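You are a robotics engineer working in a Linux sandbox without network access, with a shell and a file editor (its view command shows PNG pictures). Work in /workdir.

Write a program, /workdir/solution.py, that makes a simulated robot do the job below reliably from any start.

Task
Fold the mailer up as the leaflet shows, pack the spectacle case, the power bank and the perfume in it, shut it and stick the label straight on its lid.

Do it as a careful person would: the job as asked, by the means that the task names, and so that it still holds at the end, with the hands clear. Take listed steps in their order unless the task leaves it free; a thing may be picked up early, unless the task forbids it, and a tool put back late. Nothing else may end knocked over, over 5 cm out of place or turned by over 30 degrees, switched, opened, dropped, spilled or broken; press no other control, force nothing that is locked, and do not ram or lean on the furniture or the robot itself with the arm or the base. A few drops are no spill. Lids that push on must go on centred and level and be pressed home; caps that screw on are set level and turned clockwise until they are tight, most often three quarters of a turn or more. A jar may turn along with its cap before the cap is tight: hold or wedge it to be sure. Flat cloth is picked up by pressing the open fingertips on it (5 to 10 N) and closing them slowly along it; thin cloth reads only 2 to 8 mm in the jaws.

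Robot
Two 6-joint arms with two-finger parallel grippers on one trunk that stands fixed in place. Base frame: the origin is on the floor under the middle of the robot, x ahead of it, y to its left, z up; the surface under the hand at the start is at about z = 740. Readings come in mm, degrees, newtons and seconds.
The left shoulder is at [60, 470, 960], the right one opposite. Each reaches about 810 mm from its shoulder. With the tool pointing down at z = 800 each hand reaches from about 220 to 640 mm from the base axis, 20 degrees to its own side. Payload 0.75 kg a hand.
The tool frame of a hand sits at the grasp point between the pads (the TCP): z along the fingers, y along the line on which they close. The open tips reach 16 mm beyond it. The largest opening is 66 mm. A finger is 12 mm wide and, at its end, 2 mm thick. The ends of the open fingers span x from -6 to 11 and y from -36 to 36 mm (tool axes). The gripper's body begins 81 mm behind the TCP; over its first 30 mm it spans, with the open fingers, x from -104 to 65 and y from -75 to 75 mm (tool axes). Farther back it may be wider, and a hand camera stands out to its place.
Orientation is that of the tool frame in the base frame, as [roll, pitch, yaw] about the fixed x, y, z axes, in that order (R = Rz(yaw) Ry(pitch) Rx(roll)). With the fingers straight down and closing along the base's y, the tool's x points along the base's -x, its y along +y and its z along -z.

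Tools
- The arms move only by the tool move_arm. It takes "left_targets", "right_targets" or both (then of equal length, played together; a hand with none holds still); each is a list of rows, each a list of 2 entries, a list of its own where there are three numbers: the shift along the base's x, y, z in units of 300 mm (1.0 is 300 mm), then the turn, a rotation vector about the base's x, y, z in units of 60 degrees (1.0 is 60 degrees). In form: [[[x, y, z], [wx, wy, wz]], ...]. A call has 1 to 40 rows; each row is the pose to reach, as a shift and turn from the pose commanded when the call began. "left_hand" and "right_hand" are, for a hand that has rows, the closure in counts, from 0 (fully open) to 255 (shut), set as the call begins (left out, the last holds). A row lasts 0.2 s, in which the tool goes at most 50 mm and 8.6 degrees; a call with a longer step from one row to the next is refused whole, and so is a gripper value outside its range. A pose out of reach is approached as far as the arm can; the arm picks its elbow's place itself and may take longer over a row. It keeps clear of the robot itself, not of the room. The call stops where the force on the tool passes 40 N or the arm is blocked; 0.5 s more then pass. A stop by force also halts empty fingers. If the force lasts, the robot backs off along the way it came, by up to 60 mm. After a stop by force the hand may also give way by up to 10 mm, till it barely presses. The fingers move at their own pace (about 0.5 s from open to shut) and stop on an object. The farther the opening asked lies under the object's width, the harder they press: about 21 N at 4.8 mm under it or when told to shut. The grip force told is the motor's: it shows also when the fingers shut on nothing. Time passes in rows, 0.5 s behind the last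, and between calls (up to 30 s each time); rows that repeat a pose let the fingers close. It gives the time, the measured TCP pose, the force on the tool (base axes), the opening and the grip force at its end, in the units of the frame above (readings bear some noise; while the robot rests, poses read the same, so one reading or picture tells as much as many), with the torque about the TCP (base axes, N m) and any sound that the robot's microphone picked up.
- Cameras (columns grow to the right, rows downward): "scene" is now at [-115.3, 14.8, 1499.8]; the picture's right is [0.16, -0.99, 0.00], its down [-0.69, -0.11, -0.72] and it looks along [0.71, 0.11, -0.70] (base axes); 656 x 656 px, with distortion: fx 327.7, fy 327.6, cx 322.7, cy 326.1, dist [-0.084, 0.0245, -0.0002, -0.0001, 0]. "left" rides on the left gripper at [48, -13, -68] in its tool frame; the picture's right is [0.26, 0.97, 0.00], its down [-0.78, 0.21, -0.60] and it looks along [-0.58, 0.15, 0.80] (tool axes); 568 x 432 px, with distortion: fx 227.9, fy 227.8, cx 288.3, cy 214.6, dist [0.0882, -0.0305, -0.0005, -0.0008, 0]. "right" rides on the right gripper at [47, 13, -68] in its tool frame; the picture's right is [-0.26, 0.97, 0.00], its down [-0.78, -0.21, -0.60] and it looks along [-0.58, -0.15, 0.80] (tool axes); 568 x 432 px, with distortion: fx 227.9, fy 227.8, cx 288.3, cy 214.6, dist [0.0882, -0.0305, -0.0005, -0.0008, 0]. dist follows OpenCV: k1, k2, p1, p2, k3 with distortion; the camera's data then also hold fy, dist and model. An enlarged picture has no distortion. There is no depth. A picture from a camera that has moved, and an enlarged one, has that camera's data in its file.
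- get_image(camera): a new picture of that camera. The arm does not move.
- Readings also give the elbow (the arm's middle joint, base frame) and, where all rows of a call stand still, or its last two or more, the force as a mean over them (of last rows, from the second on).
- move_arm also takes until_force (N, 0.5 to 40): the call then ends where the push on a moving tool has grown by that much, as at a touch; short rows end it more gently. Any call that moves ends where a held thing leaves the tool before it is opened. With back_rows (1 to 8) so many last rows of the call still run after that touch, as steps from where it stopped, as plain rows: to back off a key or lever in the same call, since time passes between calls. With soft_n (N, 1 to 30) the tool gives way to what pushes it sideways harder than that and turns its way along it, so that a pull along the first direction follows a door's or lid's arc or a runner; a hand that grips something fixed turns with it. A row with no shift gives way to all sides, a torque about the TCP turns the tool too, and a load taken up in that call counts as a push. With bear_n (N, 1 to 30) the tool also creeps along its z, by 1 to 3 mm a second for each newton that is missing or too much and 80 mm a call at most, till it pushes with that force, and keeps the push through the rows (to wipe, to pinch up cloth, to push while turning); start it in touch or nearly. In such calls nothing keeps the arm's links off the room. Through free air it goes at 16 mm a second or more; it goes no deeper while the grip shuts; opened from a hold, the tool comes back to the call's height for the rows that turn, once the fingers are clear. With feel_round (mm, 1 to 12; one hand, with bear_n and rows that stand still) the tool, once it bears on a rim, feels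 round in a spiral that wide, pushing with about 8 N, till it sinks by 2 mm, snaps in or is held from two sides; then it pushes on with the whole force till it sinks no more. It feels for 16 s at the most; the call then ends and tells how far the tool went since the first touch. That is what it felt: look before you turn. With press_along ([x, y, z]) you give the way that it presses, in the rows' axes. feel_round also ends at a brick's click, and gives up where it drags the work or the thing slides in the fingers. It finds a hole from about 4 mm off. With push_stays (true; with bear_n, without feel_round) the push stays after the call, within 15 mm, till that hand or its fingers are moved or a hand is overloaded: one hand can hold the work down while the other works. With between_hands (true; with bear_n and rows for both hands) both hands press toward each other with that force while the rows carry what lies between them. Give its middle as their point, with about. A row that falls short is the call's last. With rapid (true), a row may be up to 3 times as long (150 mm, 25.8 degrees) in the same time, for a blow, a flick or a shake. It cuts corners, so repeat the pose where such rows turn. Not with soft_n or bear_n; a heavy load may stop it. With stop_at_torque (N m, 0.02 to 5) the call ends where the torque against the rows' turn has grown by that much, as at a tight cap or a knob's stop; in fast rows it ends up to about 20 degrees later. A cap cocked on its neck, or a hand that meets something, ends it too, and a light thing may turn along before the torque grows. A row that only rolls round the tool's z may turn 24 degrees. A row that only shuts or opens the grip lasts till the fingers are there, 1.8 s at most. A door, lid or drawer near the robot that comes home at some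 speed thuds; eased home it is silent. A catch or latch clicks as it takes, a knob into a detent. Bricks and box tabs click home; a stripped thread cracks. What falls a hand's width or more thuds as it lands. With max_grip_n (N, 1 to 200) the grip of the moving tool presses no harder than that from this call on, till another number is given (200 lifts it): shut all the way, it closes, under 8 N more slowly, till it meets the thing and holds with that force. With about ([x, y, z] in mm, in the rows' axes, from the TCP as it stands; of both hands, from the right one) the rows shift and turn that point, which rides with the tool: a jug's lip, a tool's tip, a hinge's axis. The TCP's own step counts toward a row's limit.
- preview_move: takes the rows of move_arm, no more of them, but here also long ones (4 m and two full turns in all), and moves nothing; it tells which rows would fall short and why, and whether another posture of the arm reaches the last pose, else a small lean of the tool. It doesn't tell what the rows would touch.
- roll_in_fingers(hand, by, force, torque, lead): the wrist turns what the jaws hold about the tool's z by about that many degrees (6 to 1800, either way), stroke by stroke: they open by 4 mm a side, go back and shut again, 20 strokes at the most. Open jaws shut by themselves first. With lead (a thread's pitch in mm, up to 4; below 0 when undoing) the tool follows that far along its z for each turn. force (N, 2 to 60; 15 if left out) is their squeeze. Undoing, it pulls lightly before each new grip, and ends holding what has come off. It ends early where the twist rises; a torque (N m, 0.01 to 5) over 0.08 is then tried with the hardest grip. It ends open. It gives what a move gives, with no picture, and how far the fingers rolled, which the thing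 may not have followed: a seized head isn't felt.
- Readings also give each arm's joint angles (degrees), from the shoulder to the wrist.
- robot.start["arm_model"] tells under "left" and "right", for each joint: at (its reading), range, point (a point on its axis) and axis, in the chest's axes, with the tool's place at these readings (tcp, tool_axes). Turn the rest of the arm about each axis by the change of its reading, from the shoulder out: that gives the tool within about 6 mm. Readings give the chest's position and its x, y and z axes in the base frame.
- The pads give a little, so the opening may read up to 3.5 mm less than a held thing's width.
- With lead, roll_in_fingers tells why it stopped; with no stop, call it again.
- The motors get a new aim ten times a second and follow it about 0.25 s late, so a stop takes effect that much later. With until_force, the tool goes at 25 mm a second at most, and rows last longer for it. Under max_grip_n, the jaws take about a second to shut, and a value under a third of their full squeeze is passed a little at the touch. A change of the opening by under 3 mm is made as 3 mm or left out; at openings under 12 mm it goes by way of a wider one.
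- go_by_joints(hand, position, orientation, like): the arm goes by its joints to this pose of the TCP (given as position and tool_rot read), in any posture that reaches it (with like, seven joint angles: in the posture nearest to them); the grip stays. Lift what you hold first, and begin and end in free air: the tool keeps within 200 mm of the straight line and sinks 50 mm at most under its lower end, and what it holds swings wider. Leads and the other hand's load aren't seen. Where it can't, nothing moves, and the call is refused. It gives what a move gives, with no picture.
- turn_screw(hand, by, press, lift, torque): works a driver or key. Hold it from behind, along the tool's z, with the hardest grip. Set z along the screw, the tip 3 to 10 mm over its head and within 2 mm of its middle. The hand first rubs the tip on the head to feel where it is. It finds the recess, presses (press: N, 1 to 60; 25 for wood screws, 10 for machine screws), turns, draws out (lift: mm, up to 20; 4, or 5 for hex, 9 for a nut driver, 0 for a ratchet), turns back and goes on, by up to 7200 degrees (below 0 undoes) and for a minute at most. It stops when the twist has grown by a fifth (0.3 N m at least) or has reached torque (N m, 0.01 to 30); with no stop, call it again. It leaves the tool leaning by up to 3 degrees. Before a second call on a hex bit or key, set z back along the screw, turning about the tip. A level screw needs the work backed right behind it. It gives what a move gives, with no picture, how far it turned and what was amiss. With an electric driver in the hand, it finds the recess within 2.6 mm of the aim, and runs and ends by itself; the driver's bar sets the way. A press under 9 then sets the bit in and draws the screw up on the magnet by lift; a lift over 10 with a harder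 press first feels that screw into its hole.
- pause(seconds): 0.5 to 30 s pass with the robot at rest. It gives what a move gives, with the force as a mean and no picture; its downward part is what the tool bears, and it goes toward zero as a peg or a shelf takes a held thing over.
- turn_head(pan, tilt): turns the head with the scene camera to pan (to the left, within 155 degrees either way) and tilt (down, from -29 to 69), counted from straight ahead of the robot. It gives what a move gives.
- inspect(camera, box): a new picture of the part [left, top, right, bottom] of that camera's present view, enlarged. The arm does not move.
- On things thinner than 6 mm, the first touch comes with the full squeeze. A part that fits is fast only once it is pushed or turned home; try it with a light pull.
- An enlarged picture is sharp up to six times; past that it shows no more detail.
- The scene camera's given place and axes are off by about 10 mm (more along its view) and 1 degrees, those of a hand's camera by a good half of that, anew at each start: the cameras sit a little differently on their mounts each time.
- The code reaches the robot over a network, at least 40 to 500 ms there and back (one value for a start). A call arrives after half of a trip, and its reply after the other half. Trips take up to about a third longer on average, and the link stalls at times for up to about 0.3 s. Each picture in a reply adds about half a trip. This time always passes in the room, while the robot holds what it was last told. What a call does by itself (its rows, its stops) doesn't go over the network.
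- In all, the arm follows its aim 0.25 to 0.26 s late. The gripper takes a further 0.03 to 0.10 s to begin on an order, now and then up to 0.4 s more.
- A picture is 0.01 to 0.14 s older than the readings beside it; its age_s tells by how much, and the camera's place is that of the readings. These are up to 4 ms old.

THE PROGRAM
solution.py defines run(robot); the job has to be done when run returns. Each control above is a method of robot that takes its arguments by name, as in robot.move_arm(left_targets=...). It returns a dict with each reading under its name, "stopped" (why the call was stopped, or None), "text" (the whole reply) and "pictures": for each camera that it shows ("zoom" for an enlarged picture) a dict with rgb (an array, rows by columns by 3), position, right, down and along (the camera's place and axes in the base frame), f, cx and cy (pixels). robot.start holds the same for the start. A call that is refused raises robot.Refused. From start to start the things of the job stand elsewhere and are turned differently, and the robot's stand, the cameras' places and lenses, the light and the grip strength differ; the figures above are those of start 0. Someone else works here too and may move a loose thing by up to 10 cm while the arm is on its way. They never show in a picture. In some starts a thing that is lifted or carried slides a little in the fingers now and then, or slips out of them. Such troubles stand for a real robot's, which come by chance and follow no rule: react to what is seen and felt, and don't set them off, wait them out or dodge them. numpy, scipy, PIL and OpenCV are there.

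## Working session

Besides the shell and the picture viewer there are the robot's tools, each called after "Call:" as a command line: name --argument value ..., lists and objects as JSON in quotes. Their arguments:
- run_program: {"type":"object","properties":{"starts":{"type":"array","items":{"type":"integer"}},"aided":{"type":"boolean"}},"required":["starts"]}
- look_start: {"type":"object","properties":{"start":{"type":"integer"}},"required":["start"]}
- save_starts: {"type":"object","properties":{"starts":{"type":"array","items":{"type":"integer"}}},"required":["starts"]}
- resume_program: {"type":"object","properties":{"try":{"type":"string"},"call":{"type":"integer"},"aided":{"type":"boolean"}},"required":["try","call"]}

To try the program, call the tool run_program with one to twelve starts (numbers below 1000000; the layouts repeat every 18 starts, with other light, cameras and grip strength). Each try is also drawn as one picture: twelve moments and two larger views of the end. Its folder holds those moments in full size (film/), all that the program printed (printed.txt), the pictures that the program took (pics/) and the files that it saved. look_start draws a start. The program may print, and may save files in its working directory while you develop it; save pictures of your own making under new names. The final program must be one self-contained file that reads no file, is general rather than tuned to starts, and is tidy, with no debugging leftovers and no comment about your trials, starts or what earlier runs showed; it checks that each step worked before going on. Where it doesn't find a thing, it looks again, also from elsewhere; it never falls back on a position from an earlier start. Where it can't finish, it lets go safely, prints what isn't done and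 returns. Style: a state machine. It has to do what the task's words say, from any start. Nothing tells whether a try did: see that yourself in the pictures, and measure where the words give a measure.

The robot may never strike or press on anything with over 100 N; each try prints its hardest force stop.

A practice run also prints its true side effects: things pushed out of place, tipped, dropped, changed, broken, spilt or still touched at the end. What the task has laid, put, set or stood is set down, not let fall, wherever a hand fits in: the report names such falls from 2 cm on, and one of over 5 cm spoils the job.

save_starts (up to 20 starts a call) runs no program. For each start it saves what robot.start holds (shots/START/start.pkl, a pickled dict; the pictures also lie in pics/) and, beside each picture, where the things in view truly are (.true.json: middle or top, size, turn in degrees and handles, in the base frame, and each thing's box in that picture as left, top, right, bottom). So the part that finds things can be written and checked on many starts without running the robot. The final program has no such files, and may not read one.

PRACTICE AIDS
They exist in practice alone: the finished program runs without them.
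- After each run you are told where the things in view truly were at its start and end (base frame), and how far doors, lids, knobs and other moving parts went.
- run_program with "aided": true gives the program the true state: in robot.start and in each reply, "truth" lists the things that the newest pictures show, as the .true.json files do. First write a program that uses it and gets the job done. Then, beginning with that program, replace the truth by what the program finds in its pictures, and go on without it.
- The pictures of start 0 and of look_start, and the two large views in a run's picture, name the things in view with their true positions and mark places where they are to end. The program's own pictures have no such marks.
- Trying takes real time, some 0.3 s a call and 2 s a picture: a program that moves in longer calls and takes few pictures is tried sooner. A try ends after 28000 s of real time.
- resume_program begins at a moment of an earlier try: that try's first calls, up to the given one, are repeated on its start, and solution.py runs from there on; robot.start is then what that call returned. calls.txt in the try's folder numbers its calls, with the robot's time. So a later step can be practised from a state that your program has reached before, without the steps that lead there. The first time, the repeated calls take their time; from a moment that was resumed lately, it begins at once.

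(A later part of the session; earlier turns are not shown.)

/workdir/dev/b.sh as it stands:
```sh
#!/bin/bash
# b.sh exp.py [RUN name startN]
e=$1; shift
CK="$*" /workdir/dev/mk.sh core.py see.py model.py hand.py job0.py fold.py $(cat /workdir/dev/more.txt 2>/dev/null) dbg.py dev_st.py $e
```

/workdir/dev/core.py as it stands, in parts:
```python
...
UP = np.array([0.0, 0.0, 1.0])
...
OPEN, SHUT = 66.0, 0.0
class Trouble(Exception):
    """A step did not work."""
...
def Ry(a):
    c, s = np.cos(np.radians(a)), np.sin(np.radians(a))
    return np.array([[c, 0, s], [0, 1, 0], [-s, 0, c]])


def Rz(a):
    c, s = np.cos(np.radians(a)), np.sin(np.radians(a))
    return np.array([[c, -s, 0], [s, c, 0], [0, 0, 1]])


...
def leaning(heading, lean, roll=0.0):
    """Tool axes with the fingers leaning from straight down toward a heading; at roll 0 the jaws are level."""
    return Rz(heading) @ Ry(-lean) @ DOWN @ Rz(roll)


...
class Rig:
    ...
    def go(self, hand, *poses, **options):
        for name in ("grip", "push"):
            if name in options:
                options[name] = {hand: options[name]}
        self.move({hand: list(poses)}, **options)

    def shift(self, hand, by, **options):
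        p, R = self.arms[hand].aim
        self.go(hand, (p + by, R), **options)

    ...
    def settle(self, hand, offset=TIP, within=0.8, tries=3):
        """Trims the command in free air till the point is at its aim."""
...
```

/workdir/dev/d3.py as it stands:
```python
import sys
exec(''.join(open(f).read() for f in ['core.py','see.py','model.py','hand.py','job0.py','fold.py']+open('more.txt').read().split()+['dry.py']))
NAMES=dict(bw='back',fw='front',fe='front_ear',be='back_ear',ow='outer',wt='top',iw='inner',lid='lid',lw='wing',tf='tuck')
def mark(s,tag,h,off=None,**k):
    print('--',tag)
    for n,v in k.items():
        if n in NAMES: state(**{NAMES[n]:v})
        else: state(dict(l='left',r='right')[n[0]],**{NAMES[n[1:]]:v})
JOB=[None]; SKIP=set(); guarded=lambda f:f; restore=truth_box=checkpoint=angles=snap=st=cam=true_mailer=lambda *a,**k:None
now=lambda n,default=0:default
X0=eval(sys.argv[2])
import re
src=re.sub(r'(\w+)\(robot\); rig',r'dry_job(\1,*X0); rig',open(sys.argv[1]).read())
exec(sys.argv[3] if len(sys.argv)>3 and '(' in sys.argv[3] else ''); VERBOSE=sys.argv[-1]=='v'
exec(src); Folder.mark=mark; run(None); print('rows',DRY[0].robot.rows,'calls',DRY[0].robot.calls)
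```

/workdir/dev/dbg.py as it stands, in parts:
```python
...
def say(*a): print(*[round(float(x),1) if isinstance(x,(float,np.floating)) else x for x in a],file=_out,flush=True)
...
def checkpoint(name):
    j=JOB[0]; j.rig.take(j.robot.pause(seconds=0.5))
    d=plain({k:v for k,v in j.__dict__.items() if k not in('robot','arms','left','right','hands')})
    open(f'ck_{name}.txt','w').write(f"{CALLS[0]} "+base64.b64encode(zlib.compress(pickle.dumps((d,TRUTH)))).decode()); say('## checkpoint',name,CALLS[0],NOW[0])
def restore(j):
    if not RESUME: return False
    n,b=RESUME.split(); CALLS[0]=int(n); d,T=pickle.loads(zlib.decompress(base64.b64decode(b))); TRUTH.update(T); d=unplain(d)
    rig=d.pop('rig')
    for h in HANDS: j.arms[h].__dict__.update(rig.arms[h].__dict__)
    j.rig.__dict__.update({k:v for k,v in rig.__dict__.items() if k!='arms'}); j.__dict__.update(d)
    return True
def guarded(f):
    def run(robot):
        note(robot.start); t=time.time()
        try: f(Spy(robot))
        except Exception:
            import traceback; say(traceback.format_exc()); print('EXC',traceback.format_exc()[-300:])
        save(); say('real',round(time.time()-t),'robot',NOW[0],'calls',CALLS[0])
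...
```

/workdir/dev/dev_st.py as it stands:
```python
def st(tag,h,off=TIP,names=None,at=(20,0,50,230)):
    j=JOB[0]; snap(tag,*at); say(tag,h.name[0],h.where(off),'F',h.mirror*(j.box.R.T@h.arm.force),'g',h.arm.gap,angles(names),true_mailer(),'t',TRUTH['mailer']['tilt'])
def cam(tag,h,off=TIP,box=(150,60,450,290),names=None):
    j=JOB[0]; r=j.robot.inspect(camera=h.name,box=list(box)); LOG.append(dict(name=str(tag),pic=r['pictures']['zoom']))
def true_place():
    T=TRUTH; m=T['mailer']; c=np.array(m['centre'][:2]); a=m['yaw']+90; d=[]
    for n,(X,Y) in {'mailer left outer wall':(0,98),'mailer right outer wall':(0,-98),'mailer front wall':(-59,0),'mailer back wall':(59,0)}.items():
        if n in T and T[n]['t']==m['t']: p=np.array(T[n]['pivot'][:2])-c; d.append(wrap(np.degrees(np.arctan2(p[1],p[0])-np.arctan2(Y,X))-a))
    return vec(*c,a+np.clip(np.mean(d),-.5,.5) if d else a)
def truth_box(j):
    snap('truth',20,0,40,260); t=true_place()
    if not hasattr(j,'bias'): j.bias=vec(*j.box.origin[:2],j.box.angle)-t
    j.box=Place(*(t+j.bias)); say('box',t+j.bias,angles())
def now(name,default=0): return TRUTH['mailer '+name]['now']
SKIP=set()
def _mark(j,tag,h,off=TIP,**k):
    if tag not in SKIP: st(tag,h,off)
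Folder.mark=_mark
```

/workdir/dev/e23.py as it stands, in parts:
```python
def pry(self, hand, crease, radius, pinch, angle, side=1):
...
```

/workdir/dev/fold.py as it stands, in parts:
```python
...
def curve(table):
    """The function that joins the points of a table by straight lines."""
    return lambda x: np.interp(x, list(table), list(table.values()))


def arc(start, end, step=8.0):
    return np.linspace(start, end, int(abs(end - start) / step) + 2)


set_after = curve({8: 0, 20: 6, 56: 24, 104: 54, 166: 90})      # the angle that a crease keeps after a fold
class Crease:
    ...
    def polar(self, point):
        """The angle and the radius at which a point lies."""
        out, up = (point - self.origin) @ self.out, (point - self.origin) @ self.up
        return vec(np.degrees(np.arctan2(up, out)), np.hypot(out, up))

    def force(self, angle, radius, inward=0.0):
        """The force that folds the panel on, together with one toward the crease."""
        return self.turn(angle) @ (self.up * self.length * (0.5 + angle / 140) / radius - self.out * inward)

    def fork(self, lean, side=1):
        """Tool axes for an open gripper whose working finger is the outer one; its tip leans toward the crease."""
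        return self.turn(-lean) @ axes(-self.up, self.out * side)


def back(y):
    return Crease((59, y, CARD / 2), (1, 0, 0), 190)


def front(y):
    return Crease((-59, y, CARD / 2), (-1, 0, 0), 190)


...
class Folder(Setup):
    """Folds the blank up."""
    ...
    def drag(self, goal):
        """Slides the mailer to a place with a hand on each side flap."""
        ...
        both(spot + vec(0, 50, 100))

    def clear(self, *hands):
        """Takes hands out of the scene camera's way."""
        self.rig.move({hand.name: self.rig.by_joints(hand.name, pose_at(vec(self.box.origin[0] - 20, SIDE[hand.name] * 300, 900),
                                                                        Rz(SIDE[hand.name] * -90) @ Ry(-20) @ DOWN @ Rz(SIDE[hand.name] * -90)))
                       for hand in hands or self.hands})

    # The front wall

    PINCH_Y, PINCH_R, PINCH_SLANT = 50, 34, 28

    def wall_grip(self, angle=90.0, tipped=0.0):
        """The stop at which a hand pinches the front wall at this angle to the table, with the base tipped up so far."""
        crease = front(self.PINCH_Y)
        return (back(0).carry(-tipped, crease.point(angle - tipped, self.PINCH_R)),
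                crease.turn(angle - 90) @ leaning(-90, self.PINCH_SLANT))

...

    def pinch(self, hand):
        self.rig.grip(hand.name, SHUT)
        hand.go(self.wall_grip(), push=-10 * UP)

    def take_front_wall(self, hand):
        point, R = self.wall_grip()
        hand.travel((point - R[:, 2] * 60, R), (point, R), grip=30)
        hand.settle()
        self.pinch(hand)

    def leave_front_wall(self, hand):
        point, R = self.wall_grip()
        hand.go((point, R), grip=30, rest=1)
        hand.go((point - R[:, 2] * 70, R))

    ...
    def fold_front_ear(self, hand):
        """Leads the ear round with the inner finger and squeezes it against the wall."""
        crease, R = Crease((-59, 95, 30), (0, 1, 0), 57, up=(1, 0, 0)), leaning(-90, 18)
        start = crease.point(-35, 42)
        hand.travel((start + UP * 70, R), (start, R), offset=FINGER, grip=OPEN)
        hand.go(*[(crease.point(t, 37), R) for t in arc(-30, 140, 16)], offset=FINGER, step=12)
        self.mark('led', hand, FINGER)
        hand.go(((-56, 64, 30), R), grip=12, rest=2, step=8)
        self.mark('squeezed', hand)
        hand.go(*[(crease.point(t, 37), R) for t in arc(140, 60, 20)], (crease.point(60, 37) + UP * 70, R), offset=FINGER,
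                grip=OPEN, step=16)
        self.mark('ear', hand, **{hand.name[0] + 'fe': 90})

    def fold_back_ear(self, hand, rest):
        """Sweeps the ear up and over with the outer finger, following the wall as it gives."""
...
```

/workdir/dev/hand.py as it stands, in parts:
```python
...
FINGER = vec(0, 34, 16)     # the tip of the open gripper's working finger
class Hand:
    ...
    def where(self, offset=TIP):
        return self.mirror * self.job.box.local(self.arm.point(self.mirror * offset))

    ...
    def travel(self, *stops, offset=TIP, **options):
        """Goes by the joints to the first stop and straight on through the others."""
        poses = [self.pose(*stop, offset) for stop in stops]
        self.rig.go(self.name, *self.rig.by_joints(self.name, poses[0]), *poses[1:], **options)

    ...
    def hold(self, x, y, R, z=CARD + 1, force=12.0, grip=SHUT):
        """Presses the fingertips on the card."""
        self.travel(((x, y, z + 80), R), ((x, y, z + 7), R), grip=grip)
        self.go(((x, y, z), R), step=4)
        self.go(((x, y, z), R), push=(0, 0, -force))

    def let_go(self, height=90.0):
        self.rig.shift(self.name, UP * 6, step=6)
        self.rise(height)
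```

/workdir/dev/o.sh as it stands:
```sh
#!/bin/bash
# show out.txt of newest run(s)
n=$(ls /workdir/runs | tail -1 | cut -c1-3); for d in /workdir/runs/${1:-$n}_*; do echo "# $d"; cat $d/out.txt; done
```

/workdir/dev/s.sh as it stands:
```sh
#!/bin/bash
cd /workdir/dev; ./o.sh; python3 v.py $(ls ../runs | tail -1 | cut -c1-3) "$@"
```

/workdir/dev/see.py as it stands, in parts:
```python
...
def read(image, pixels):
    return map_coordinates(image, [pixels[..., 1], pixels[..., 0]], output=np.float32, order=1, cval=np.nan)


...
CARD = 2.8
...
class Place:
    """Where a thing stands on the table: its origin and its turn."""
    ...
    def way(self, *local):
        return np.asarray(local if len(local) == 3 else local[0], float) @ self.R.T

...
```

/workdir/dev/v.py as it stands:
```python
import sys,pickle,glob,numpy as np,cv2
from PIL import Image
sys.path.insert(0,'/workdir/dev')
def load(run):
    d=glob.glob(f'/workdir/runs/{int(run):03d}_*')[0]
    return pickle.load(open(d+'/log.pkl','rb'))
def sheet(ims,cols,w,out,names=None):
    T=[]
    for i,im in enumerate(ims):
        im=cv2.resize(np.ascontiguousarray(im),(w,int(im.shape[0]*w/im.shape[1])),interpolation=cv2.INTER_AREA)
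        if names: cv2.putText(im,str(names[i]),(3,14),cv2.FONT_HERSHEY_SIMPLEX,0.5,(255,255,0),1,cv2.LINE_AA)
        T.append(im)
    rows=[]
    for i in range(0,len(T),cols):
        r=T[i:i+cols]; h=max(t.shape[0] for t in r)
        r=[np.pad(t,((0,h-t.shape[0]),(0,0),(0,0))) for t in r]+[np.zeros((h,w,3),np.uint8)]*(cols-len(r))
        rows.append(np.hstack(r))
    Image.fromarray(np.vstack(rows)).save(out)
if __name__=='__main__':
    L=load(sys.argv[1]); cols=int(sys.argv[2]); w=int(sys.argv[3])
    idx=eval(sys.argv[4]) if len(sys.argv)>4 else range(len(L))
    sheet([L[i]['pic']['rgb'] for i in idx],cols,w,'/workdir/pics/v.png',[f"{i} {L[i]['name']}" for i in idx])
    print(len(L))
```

View /workdir/pics/v.png

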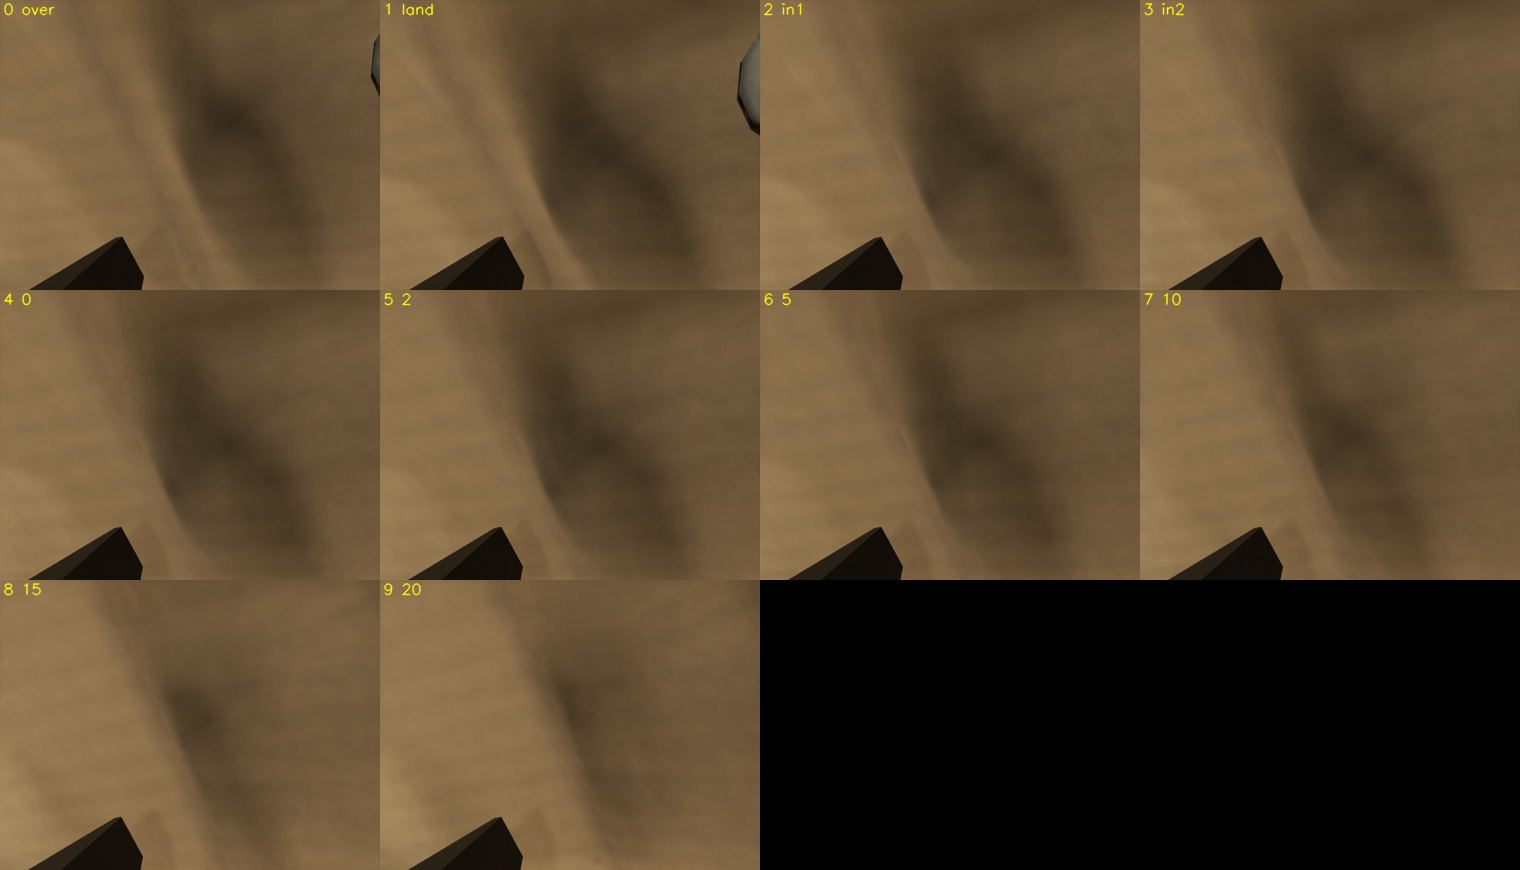

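```bash
cd /workdir/dev
python3 - <<'E'
s=open('fold.py').read()
a=s.index("    # The front wall\n"); b=s.index("    def pinch(self, hand):")
new='''    def pry(self, hand, crease, radius, pinch, height, slant=0.0, side=1):
        """Raises a flat panel by pressing a fingertip against its edge, whose normal is turned by slant. Gives the
        height to which the edge came along."""
        normal, finger = Rz(slant) @ crease.out, FINGER * [1, side, 1]

        def stop(t, out=1.0, up=0.0):
            point = crease.point(t, radius) + crease.turn(t) @ normal * out
            return point + UP * (level - CARD / 2 + up), Rz(slant) @ crease.fork(15 - 0.2 * t, side)

        def outside():
            point = hand.where(finger) + UP * (CARD / 2 - level)
            t = crease.polar(point)[0]
            return (point - crease.point(t, radius)) @ crease.turn(t) @ normal

        level = 0.5
        hand.travel(stop(0, 7, 70), stop(0, 7, 8), offset=finger, grip=OPEN)
        hand.settle(finger)
        hand.go(stop(0, 7), offset=finger, push=-4 * UP, step=4)
        level = hand.where(finger)[2]
        hand.go(stop(0), offset=finger, push=-pinch / 2 * normal - 5.5 * UP, step=3, braced=0.7)
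        hand.go(stop(0), offset=finger, push=-pinch * normal - 7 * UP, step=3, braced=0.7)
        edge, reached, t, log = outside(), 0.0, 0.0, []
        for lift in takewhile(lambda lift: lift <= height and outside() > edge - 4, (0, 2, 5, 10, 15, 20, 26, 33, 41, 50)):
            reached, t = hand.where(finger)[2] - level, np.degrees(lift / radius)
            lifting = (crease.force(t, radius) + UP * 1.5) * min(1, 0.3 + lift / 8)
            hand.go(stop(t, edge), offset=finger, step=9, braced=0.7, push=lifting - crease.turn(t) @ normal * pinch)
            log.append((hand.where(finger)[2] - level, outside() - edge))
        say('   pry level', level, 'edge', edge, np.array(log).T)
        self.mark('pried', hand, finger)
        hand.go(stop(t, 3), stop(t * 0.6, 14), offset=finger, step=12, braced=0.7)
        return reached

    def sweep(self, hand, crease, start, end, radius, tool, side=1, away=(0, 0, 10)):
        """Folds a raised panel on with a fingertip behind it, and lets it spring back. The fingertip's radius and the
        tool's axes go by the angle."""
        finger = FINGER * [1, side, 1]

        def stop(t, out=0.0, by=(0, 0, 0)):
            return crease.point(t, radius(t) + out, min(3, t / 5)) + by, tool(t)

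        if away is not None:
            hand.travel(stop(start, 12 + start / 3, away), stop(start, 12 + start / 3), offset=finger, grip=OPEN)
            hand.settle(finger)
        hand.go(stop(start), offset=finger, step=8)
        self.mark('under', hand, finger)
        hand.go(*map(stop, arc(start, end)), offset=finger, step=radius(end) / 7, rest=1,
                push=[crease.force(t, radius(t), np.interp(t, (25, 50), (4, 0))) for t in arc(start, end)])
        self.mark('swept', hand, finger)
        hand.go(*map(stop, arc(end, set_after(end) - 12, 14)[1:]), offset=finger, step=radius(end) / 4)

    # The back wall

    def raise_back_wall(self):
        hand, crease = self.left, back(110)
        turn, pitch, lean = curve({20: 20, 70: 0}), curve({10: 22, 70: 0}), curve({0: 8, 30: 18})
        self.right.hold(-30, -16, leaning(-85, 35, 180), force=15)
        self.pry(hand, crease, 163.6, 9, 41, 20)
        self.sweep(hand, crease, 1, 97, curve({0: 158, 20: 153, 40: 146, 90: 125}),
                   lambda t: Rz(turn(t)) @ Ry(pitch(t)) @ leaning(-90, lean(t)))
        self.rig.shift(hand.name, self.box.way(20, 45, 20))
        self.right.let_go()
        self.mark('back', hand, bw=35)

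    # The front wall

    def wall_grip(self):
        """The stop at which a hand pinches the upright front wall."""
        return front(60).point(90, 34), leaning(-90, 28)

    def raise_front_wall(self):
        hand, radius = self.left, curve({0: 57, 30: 53, 60: 47})
        lean, slant = curve({20: 20, 90: 10, 150: 30}), curve({0: 0, 40: 18})

        def tool(t):
            return front(0).turn(-lean(t)) @ leaning(-90, slant(t))

        self.right.hold(35, 40, leaning(-90, 40, -135), force=18)
        self.pry(hand, front(-25), 62.5, 12, 26, side=-1)
        self.sweep(hand, front(40), 2, 100, radius, tool, -1)
        self.mark('front', hand, fw=50)
        self.right.let_go()
        self.right.hold(0, 130, leaning(-90, 15), force=16, grip=OPEN)
        self.sweep(hand, front(40), 40, 172, radius, tool, -1, away=None)
        hand.go(self.wall_grip())
        self.mark('front', hand, fw=90)
        self.pinch(hand)
        self.right.let_go(130)

'''
s=s[:a]+new+s[b:]
s=s.replace('''57, up=(1, 0, 0)), leaning(-90, 18)''','''57, up=(1, 0, 0)), leaning(-90, 24)''')
open('fold.py','w').write(s)
E
cat > e22.py <<'E'
@guarded
def run(robot):
    j=JOB[0]=Folder(robot); rig=j.rig; restore(j); L,R=j.hands
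    j.raise_front_wall(); checkpoint('g')
    j.fold_front_ear(R); j.fold_back_ear(R,now('back wall',30)); checkpoint('h')
    j.take_front_wall(R); j.leave_front_wall(L)
    j.fold_front_ear(L); j.fold_back_ear(L,now('back wall',30)); checkpoint('i')
E
python3 d3.py e22.py 390,5,3 "state(back=30)";  ./b.sh e22.py 030 c start8
```

```text
pry:841 l n=19 [-96. -25.  17.] [ 70.  49.  69. -17.  58.  -8.] platform=7
pry:843 l n=2 [-96. -25.   9.] [ 70.  50.  69. -17.  57.  -8.] platform=5
pry:845 l n=3 [-90. -25.   9.] [ 70.  51.  69. -17.  57.  -9.] platform=7 other=24
pry:845 r n=3 [ 35. -40.   4.] [39. 48. 86. 61. 37. 33.] other=24
pry:846 l n=3 [-90. -25.   9.] [ 70.  51.  69. -17.  57.  -9.] other=24
pry:846 r n=3 [ 35. -40.   4.] [39. 48. 86. 61. 37. 33.] other=24
pry:851 l n=3 [-90. -25.   9.] [ 70.  51.  69. -17.  57.  -9.] other=24
pry:851 r n=3 [ 35. -40.   4.] [39. 48. 86. 61. 37. 33.] other=24
pry:851 l n=1 [-90. -25.  11.] [ 69.  50.  69. -17.  58.  -9.] other=24
pry:851 r n=1 [ 35. -40.   4.] [39. 48. 86. 61. 37. 33.] other=24
pry:851 l n=1 [-89. -25.  14.] [ 69.  50.  68. -16.  58. -10.] other=23
pry:851 r n=1 [ 35. -40.   4.] [39. 48. 86. 61. 37. 33.] other=23
pry:851 l n=1 [-89. -25.  18.] [ 69.  50.  68. -15.  59. -11.] other=21
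pry:851 r n=1 [ 35. -40.   4.] [39. 48. 86. 61. 37. 33.] other=21
pry:851 l n=1 [-87. -25.  23.] [ 68.  50.  67. -13.  60. -12.] other=20
pry:851 r n=1 [ 35. -40.   4.] [39. 48. 86. 61. 37. 33.] other=20
pry:851 l n=1 [-86. -25.  27.] [ 68.  49.  66. -12.  61. -14.] other=19
pry:851 r n=1 [ 35. -40.   4.] [39. 48. 86. 61. 37. 33.] other=19
pry:851 l n=1 [-84. -25.  32.] [ 67.  49.  65. -11.  62. -15.] other=18
pry:851 r n=1 [ 35. -40.   4.] [39. 48. 86. 61. 37. 33.] other=20
   pry level 0.5000000000002274 edge 0.9999999999999147 [[ 0.  2.  5. 10. 15. 20. 26.]
 [-0.  0. -0. -0.  0. -0. -0.]]
-- pried
pry:855 l n=6 [-100.  -25.   27.] [ 69.  49.  69. -13.  60. -11.] other=19
pry:855 r n=6 [ 35. -40.   4.] [39. 48. 86. 61. 37. 33.] other=20
sweep:867 l n=4 [-96.  40.  15.] [ 70.  39.  93. -27.  45.   2.] platform=-5
sweep:869 l n=2 [-84.  40.  15.] [ 68.  39.  92. -27.  45.  -0.] platform=1
-- under
sweep:871 l n=20 [-21.  40.  56.] [ 55.  32.  97.  -2.  29. -33.] platform=5
-- swept
-- front
-- under
sweep:871 l n=22 [17. 40. 28.] [ 57.  37. 100. -52.  19.  11.] l.front/finger=-3
-- swept
raise_front_wall:909 l n=3 [-59.  60.  35.] [ 49.  30. 108.  42.  25. -74.] l.front/finger=-2
-- front
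let_go:656 r n=6 [   0. -130.   10.] [ 40.  37.  96.  19.  39. -67.] r.front ear/finger=1
fold_front_ear:936 r n=12 [-69. -67.  30.] [ 50.  32. 105.  34.  30. -71.] r.front ear/finger=2
-- led
-- squeezed
-- ear
-- under
-- over
-- ear
take_front_wall:920 r n=22 [-59. -60.  35.] [ 48.  32. 104.  42.  30. -79.] r.front ear/finger=-3
pinch:915 r n=3 [-59. -60.  35.] [ 48.  32. 104.  42.  30. -79.] r.front ear/finger=1
pinch:916 r n=4 [-59. -60.  35.] [ 48.  32. 104.  42.  30. -79.] r.front ear/finger=1
fold_front_ear:935 l n=4 [-117.  129.   30.] [ 52.  21. 126.  48.  19. -79.] platform=-0
fold_front_ear:936 l n=12 [-69.  67.  30.] [ 51.  30. 108.  33.  26. -64.] platform=6 l.front ear/finger=2
-- led
-- squeezed
-- ear
-- under
-- over
-- ear
rows 404 calls 53
resume 030_start8 call 104
```

```bash
cd /workdir/dev; sed -i 's/    j.raise_front_wall(); checkpoint/    j.drag(Place(408,14,0)); j.clear(); truth_box(j); j.raise_front_wall(); checkpoint/' e22.py; ./b.sh e22.py 030 c start8
```

```text
resume 030_start8 call 104
```

Call:
resume_program --try "030_start8" --call 104 --aided true

```text
start 8: the program ran to its end; ended at 357 s after 93 calls; force stops 0; side effects: none; picture: runs/032_start8/film.png
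truly, at the start (base frame, mm): mailer middle [331.0, 29.0, 741.0], turned -85.0 degrees; spectacle case middle [365.0, 404.0, 753.0], turned -94.0 degrees; mailer inside top [335.0, 29.0, 743.0], turned -85.0 degrees; power bank middle [522.0, 293.0, 750.0], turned -154.0 degrees; perfume middle [411.0, 292.0, 753.0], turned -17.0 degrees; label middle [397.0, -391.0, 815.0], turned -86.0 degrees; mailer left inner wall middle [315.0, 227.0, 741.0], turned to 0.0 degrees (shut 90.0, open 0.0); mailer right front ear middle [251.0, -99.0, 741.0], turned to -0.0 degrees (shut 90.0, open 0.0); mailer right outer wall middle [341.0, -101.0, 741.0], turned to -0.0 degrees (shut 90.0, open 0.0); mailer left wall top middle [318.0, 193.0, 741.0], turned to 0.0 degrees (shut 90.0, open 0.0); mailer front wall middle [241.0, 21.0, 741.0], turned to 0.0 degrees (shut 90.0, open 0.0); mailer left back ear middle [410.0, 156.0, 741.0], turned to 0.0 degrees (shut 90.0, open 0.0); mailer right wall top middle [343.0, -136.0, 741.0], turned to 0.0 degrees (shut 90.0, open 0.0); mailer left lid wing middle [501.0, 153.0, 741.0], turned to 0.0 degrees (shut 90.0, open 0.0); mailer right inner wall middle [346.0, -170.0, 741.0], turned to 0.0 degrees (shut 90.0, open 0.0); mailer left outer wall middle [320.0, 158.0, 741.0], turned to -0.0 degrees (shut 90.0, open 0.0)
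truly, at the end (base frame, mm): mailer middle [407.0, -2.0, 741.0], turned -91.0 degrees; spectacle case middle [365.0, 404.0, 753.0], turned -94.0 degrees; mailer inside top [411.0, -2.0, 743.0], turned -91.0 degrees; power bank middle [522.0, 293.0, 750.0], turned -154.0 degrees; perfume middle [411.0, 292.0, 753.0], turned -17.0 degrees; label middle [397.0, -391.0, 815.0], turned -86.0 degrees; mailer right front ear middle [317.0, -123.0, 742.0], turned to 0.0 degrees (shut 90.0, open 0.0); mailer front wall middle [317.0, -2.0, 742.0], turned to 1.0 degrees (shut 90.0, open 0.0); mailer right outer wall middle [406.0, -132.0, 742.0], turned to 0.0 degrees (shut 90.0, open 0.0); mailer right wall top middle [406.0, -167.0, 742.0], turned to 0.5 degrees (shut 90.0, open 0.0); mailer left back ear middle [494.0, 118.0, 757.0], turned to 1.4 degrees (shut 90.0, open 0.0); mailer left lid wing middle [571.0, 106.0, 804.0], turned to 1.3 degrees (shut 90.0, open 0.0); mailer left outer wall middle [409.0, 128.0, 742.0], turned to 0.0 degrees (shut 90.0, open 0.0); mailer right inner wall middle [406.0, -202.0, 742.0], turned to 0.0 degrees (shut 90.0, open 0.0); mailer left wall top middle [409.0, 162.0, 742.0], turned to 0.4 degrees (shut 90.0, open 0.0); mailer right back ear middle [491.0, -124.0, 757.0], turned to 1.3 degrees (shut 90.0, open 0.0)
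truly, parts that move: mailer left inner wall turns from 90 (shut) to 0 (open) degrees: 0 at the start, 0 to 0 on the way, -0 at the end; mailer right front ear turns from 90 (shut) to 0 (open) degrees: -0 at the start, -0 to -0 on the way, 0 at the end; mailer right outer wall turns from 90 (shut) to 0 (open) degrees: -0 at the start, -0.1 to -0 on the way, 0 at the end; mailer left wall top turns from 90 (shut) to 0 (open) degrees: 0 at the start, 0 to 0.4 on the way, 0.4 at the end; mailer front wall turns from 90 (shut) to 0 (open) degrees: 0 at the start, 0 to 16.5 on the way, 1 at the end; mailer left back ear turns from 90 (shut) to 0 (open) degrees: 0 at the start, 0 to 1.4 on the way, 1.4 at the end; mailer right wall top turns from 90 (shut) to 0 (open) degrees: 0 at the start, 0 to 0.5 on the way, 0.5 at the end; mailer left lid wing turns from 90 (shut) to 0 (open) degrees: 0 at the start, 0 to 1.3 on the way, 1.3 at the end
```

```bash
cd /workdir/dev; ./s.sh 5 380
```

```text
# /workdir/runs/032_start8
box [409.1  12.1   0.6] bw=35? llw=1? lid=5? tf=1?
   pry level -0.3 edge -2.6 [[ 0.7  2.1  3.6  7.5  9.8 12.8 17.4]
 [-0.3 -0.1 -0.3  0.3  0.1  0.1  0.7]]
pried l [-117.1  -23.4   17.1] F [-10.4  -0.1  -3.4] g 66.0 bw=30 fw=16 llw=1? lid=4 tf=1? [408.  12.   0.] t 0
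under l [-119.3   39.1    4. ] F [-2.   2.9  1.1] g 65.5 bw=30 fw=1 llw=1? lid=4 tf=1? [408.  12.   0.] t 0
swept l [-41.2  47.5  49.9] F [ 1.1 -2.2 -0.2] g 65.5 bw=30 fw=1 llw=1? lid=4? tf=1? [408.  12.   0.] t 0
front l [-68.8  39.8  40.3] F [ 2.2 -4.1 -2.5] g 65.5 bw=30 fw=1 llw=1? lid=4 tf=1? [408.  12.   0.] t 0
under l [-101.6   40.2   32.3] F [ 1.1 -2.  -1.5] g 65.5 bw=30 fw=1 llw=1? lid=4? tf=1? [409.  13.   0.] t 0
swept l [-12.7  46.8   6.1] F [-4.2  5.9 10.1] g 65.3 bw=30 fw=1 llw=1? lid=4? tf=1? [409.  13.   0.] t 0
front l [-58.5  59.3  37.8] F [ 0.4 -0.2  1.1] g 65.5 bw=30? fw=1 llw=1? lid=4? tf=1? [409.  13.   0.] t 0
## checkpoint g 159 283.0
led r [-37.   67.7  28.5] F [-3.1  3.2  1.6] g 65.8 bw=30? fw=1 llw=1? lid=4? tf=1? [409.  13.   0.] t 0
squeezed r [-56.9  65.   28.5] F [-2.8  2.9  1.1] g 11.4 bw=30? fw=1 llw=1? lid=4? tf=1? [409.  13.   0.] t 0
ear r [-62.5 114.2  97.9] F [ 0.1  0.4 -3.1] g 66.0 bw=30? fw=1 llw=1? lid=4? tf=1? [409.  13.   0.] t 0
under r [ 85.5 143.2   9.1] F [-3.4  2.5  1. ] g 66.0 bw=30 fw=1 llw=1? lid=4? tf=1? [409.  13.   0.] t 0
over r [84.1 61.5 16.8] F [-4.9  3.9  1.4] g 66.0 bw=29 fw=1 llw=1? lid=4 rbe=1 tf=1? [409.  18.   0.] t 5
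ear r [ 62.8  88.9 119.7] F [ 0.  -1.2 -3.6] g 66.0 bw=29 fw=1 llw=1? lid=4? rbe=1 tf=1? [409.  18.   0.] t 0
## checkpoint h 174 312.3
led l [-36.   66.   29.9] F [-2.4  2.3  2. ] g 66.0 bw=29? fw=1 llw=1? lid=4? rbe=1 tf=1? [409.  18.   0.] t 0
squeezed l [-57.1  63.2  30.3] F [-2.   2.   1.3] g 12.2 bw=29? fw=1 llw=1? lid=4? rbe=1 tf=1? [409.  18.   0.] t 0
ear l [-62.1 112.3 100.3] F [-0.5 -0.4 -3. ] g 65.5 bw=29? fw=1 llw=1? lid=4? rbe=1 tf=1? [409.  18.   0.] t 0
under l [ 88.4 141.4  11.3] F [-3.   2.4  0.4] g 65.5 bw=29 fw=1 lbe=1 llw=1 lid=4? rbe=1? tf=1? [407.   2.   0.] t 0
over l [84.9 58.9 19. ] F [-4.2  3.   0.8] g 65.5 bw=29 fw=1 lbe=1 llw=1 lid=4 rbe=1? tf=1? [407.  -2.   0.] t 1
ear l [ 63.6  88.3 121.8] F [ 1.3 -1.5 -3.5] g 65.5 bw=29 fw=1 lbe=1 llw=1 lid=4? rbe=1 tf=1? [407.  -2.  -1.] t 0
## checkpoint i 197 357.0
real 167 robot 357.0 calls 197
20
```

View /workdir/pics/v.png

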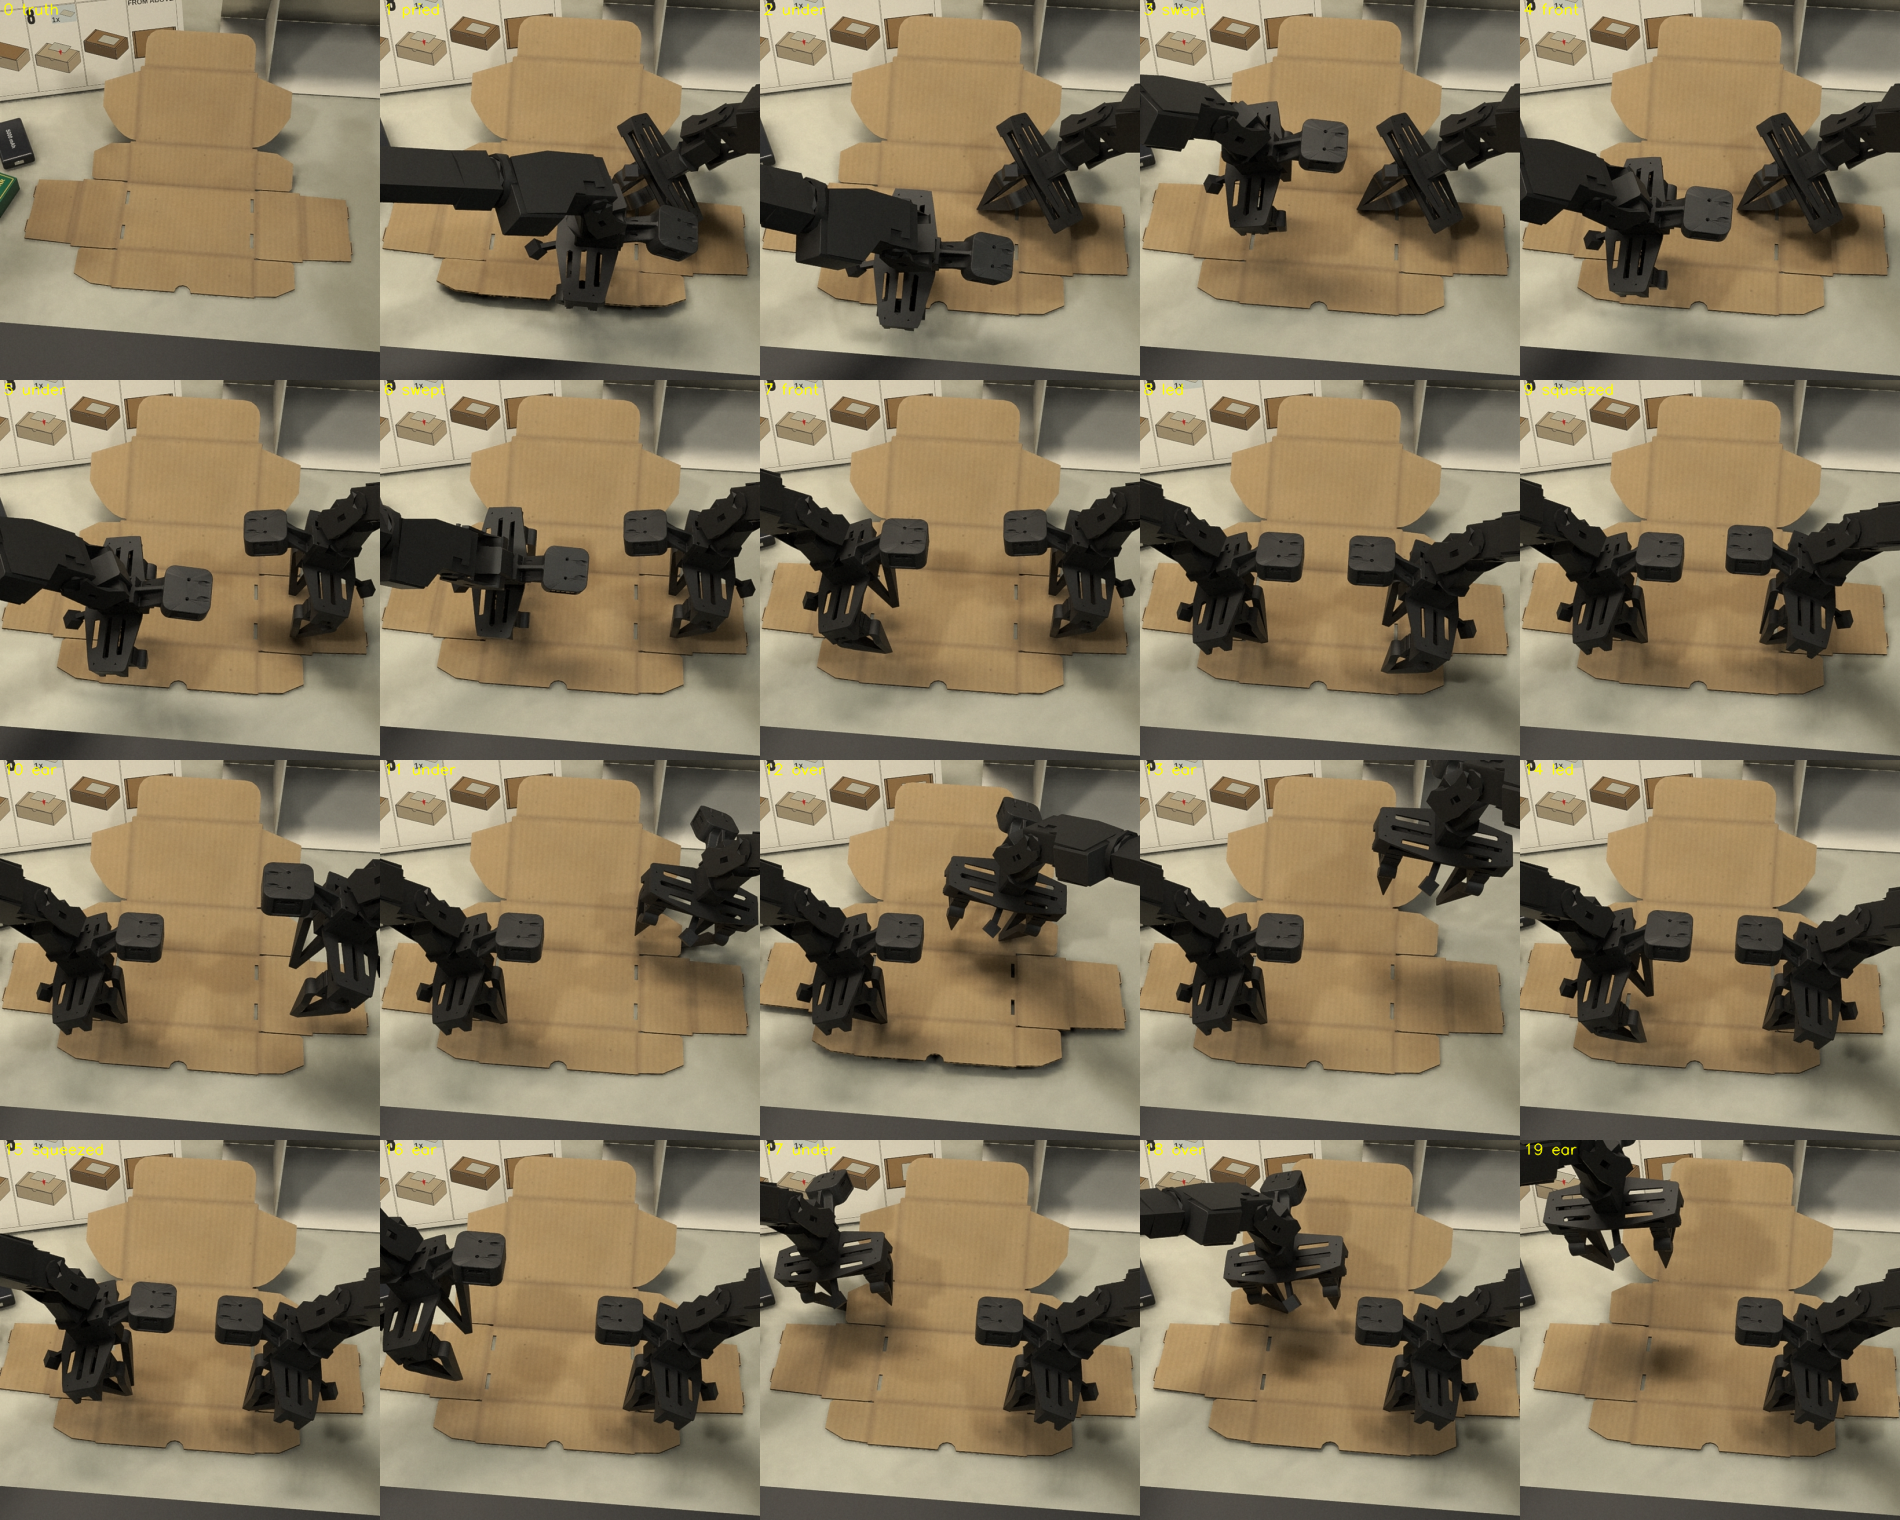

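```bash
cd /workdir/dev; python3 - <<'E'
s=open('fold.py').read()
a=s.index("        edge, reached, t, log = outside()"); b=s.index("        say('   pry level'")
s=s[:a]+'''        edge, reached, log = outside(), 0.0, []
        for lift in (0, 2, *range(5, height + 30, 5)):
            t = np.degrees(min(lift, reached + 10) / radius)
            lifting = (crease.force(t, radius) + UP * (1.5 + 0.5 * max(0, lift - reached - 10))) * min(1, 0.3 + lift / 8)
            hand.go(stop(t, edge), offset=finger, step=9, braced=0.7, push=lifting - crease.turn(t) @ normal * pinch)
            log.append((hand.where(finger)[2] - level, outside() - edge))
            if abs(outside() - edge) > 4:
                break
            reached = hand.where(finger)[2] - level
            if reached > height:
                break
'''+s[b:]
s=s.replace("62.5, 12, 26, side=-1)","62.5, 12, 30, side=-1)")
s=s.replace("self.sweep(hand, front(40), 2, 100","self.sweep(hand, front(40), 1, 100")
open('fold.py','w').write(s)
s=open('dev_st.py').read()
s=s.replace("    if tag not in SKIP: st(tag,h,off)\n","""    if tag not in SKIP or k: st(tag,h,off)
    for n,t in TRUTH.items():
        ab=''.join(w[0] for w in n.split()[1:])+('' if n!='mailer lid' else 'id')
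        if ab in k and t['t']==NOW[0] and abs(t['now']-k[ab])>28: raise Trouble(f'{n} is {t["now"]}')
""")
open('dev_st.py','w').write(s)
s=open('dbg.py').read()
s=s.replace("        except Exception:","        except Trouble as e: say('TROUBLE',e)\n        except Exception:")
open('dbg.py','w').write(s)
E
cat > e22.py <<'E'
SKIP={'front'}
@guarded
def run(robot):
    j=JOB[0]=Folder(robot); rig=j.rig; restore(j); L,R=j.hands
    j.drag(Place(408,14,0)); j.clear(); truth_box(j); checkpoint('f'); j.raise_front_wall(); checkpoint('g')
    j.fold_front_ear(R); j.fold_back_ear(R,now('back wall',30)); checkpoint('h')
    j.take_front_wall(R); j.leave_front_wall(L)
    j.fold_front_ear(L); j.fold_back_ear(L,now('back wall',30)); checkpoint('i')
E
./b.sh e22.py 030 c start8
```

```text
resume 030_start8 call 104
```

Call:
resume_program --try "030_start8" --call 104 --aided true

```text
start 8: the program ran to its end; ended at 280 s after 54 calls; force stops 0; side effects: lp box right side is still touched; picture: runs/033_start8/film.png
truly, at the start (base frame, mm): mailer middle [331.0, 29.0, 741.0], turned -85.0 degrees; spectacle case middle [365.0, 404.0, 753.0], turned -94.0 degrees; mailer inside top [335.0, 29.0, 743.0], turned -85.0 degrees; power bank middle [522.0, 293.0, 750.0], turned -154.0 degrees; perfume middle [411.0, 292.0, 753.0], turned -17.0 degrees; label middle [397.0, -391.0, 815.0], turned -86.0 degrees; mailer left inner wall middle [315.0, 227.0, 741.0], turned to 0.0 degrees (shut 90.0, open 0.0); mailer right front ear middle [251.0, -99.0, 741.0], turned to -0.0 degrees (shut 90.0, open 0.0); mailer right outer wall middle [341.0, -101.0, 741.0], turned to -0.0 degrees (shut 90.0, open 0.0); mailer left wall top middle [318.0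, 193.0, 741.0], turned to 0.0 degrees (shut 90.0, open 0.0); mailer front wall middle [241.0, 21.0, 741.0], turned to 0.0 degrees (shut 90.0, open 0.0); mailer left back ear middle [410.0, 156.0, 741.0], turned to 0.0 degrees (shut 90.0, open 0.0); mailer right wall top middle [343.0, -136.0, 741.0], turned to 0.0 degrees (shut 90.0, open 0.0); mailer left lid wing middle [501.0, 153.0, 741.0], turned to 0.0 degrees (shut 90.0, open 0.0); mailer right inner wall middle [346.0, -170.0, 741.0], turned to 0.0 degrees (shut 90.0, open 0.0); mailer left outer wall middle [320.0, 158.0, 741.0], turned to -0.0 degrees (shut 90.0, open 0.0)
truly, at the end (base frame, mm): mailer middle [440.0, 11.0, 742.0], turned -102.0 degrees; spectacle case middle [365.0, 404.0, 753.0], turned -94.0 degrees; mailer inside top [444.0, 11.0, 743.0], turned -102.0 degrees; power bank middle [522.0, 293.0, 750.0], turned -154.0 degrees; perfume middle [411.0, 292.0, 753.0], turned -17.0 degrees; label middle [397.0, -391.0, 815.0], turned -86.0 degrees; mailer right outer wall middle [414.0, -116.0, 741.0], turned to -0.0 degrees (shut 90.0, open 0.0); mailer right wall top middle [407.0, -150.0, 742.0], turned to 1.4 degrees (shut 90.0, open 0.0); mailer right inner wall middle [400.0, -184.0, 742.0], turned to 0.0 degrees (shut 90.0, open 0.0); mailer front wall middle [363.0, 27.0, 766.0], turned to 51.0 degrees (shut 90.0, open 0.0); mailer left front ear middle [388.0, 146.0, 765.0], turned to 0.0 degrees (shut 90.0, open 0.0); mailer right front ear middle [338.0, -91.0, 764.0], turned to -2.0 degrees (shut 90.0, open 0.0); mailer right back ear middle [498.0, -124.0, 757.0], turned to 1.4 degrees (shut 90.0, open 0.0); mailer left outer wall middle [466.0, 139.0, 742.0], turned to -0.1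 degrees (shut 90.0, open 0.0); mailer left wall top middle [474.0, 173.0, 742.0], turned to 0.3 degrees (shut 90.0, open 0.0); mailer back wall middle [525.0, -6.0, 758.0], turned to 30.3 degrees (shut 90.0, open 0.0)
truly, parts that move: mailer left inner wall turns from 90 (shut) to 0 (open) degrees: 0 at the start, 0 to 0 on the way, -0 at the end; mailer right front ear turns from 90 (shut) to 0 (open) degrees: -0 at the start, -2 to -0 on the way, -2 at the end; mailer right outer wall turns from 90 (shut) to 0 (open) degrees: -0 at the start, -0 to 0.3 on the way, -0 at the end; mailer left wall top turns from 90 (shut) to 0 (open) degrees: 0 at the start, 0 to 0.4 on the way, 0.3 at the end; mailer front wall turns from 90 (shut) to 0 (open) degrees: 0 at the start, 0 to 86.1 on the way, 51 at the end; mailer left back ear turns from 90 (shut) to 0 (open) degrees: 0 at the start, 0 to 0 on the way, 0 at the end; mailer right wall top turns from 90 (shut) to 0 (open) degrees: 0 at the start, 0 to 1.4 on the way, 1.4 at the end; mailer left lid wing turns from 90 (shut) to 0 (open) degrees: 0 at the start, 0 to 1.3 on the way, 1.3 at the end
```

```bash
cd /workdir/dev; ./s.sh 5 300
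```

```text
# /workdir/runs/033_start8
box [410.1  12.1   0.9] bw=35? llw=1? lid=5? tf=1?
## checkpoint f 114 204.7
   pry level -0.3 edge -0.7 [[ 0.6  1.   2.9  6.1  9.9 16.  19.5 24.8 28.6 33. ]
 [-0.4 -0.3 -0.5 -0.4 -0.1  0.3  0.3  0.5  0.8  0.7]]
pried l [-112.1  -24.6   32.7] F [-12.5   4.9   1.4] g 66.0 bw=30 fw=32 llw=1? lid=4 tf=1? [407.  11.   0.] t 0
under l [-117.5   39.8    2.9] F [-1.   3.9  0.4] g 65.5 bw=30 fw=12 llw=1? lid=4 tf=1? [407.  11.   0.] t 0
swept l [-53.8  37.9  50.3] F [-3.9 -1.3  3.2] g 66.0 bw=31 fw=86 llw=1? lid=4 tf=1? [415.  12.  -3.] t 0
front l [-69.4  38.9  39. ] F [ 2.5 -3.3 -2.5] g 65.5 bw=31 fw=44 llw=1? lid=4 tf=1? [415.  12.  -3.] t 0
under l [-102.8   38.5   31.1] F [ 1.7 -2.9 -2.7] g 65.5 bw=31 fw=43 llw=1? lid=4? tf=1? [415.  12.  -3.] t 0
swept l [-21.8  41.5   3.7] F [-7.3  7.3  9.3] g 65.8 bw=30 fw=58 llw=1? lid=4? rfe=-2 tf=1? [439.  11. -11.] t 0
front l [-58.7  61.5  34.2] F [-0.  -0.1 -0.2] g 65.5 bw=30 fw=51 llw=1? lid=4? rbe=1 rfe=-2 rwt=1 tf=1? [440.  11. -12.] t 0
TROUBLE mailer front wall is 51.0
real 115 robot 279.2 calls 158
8
```

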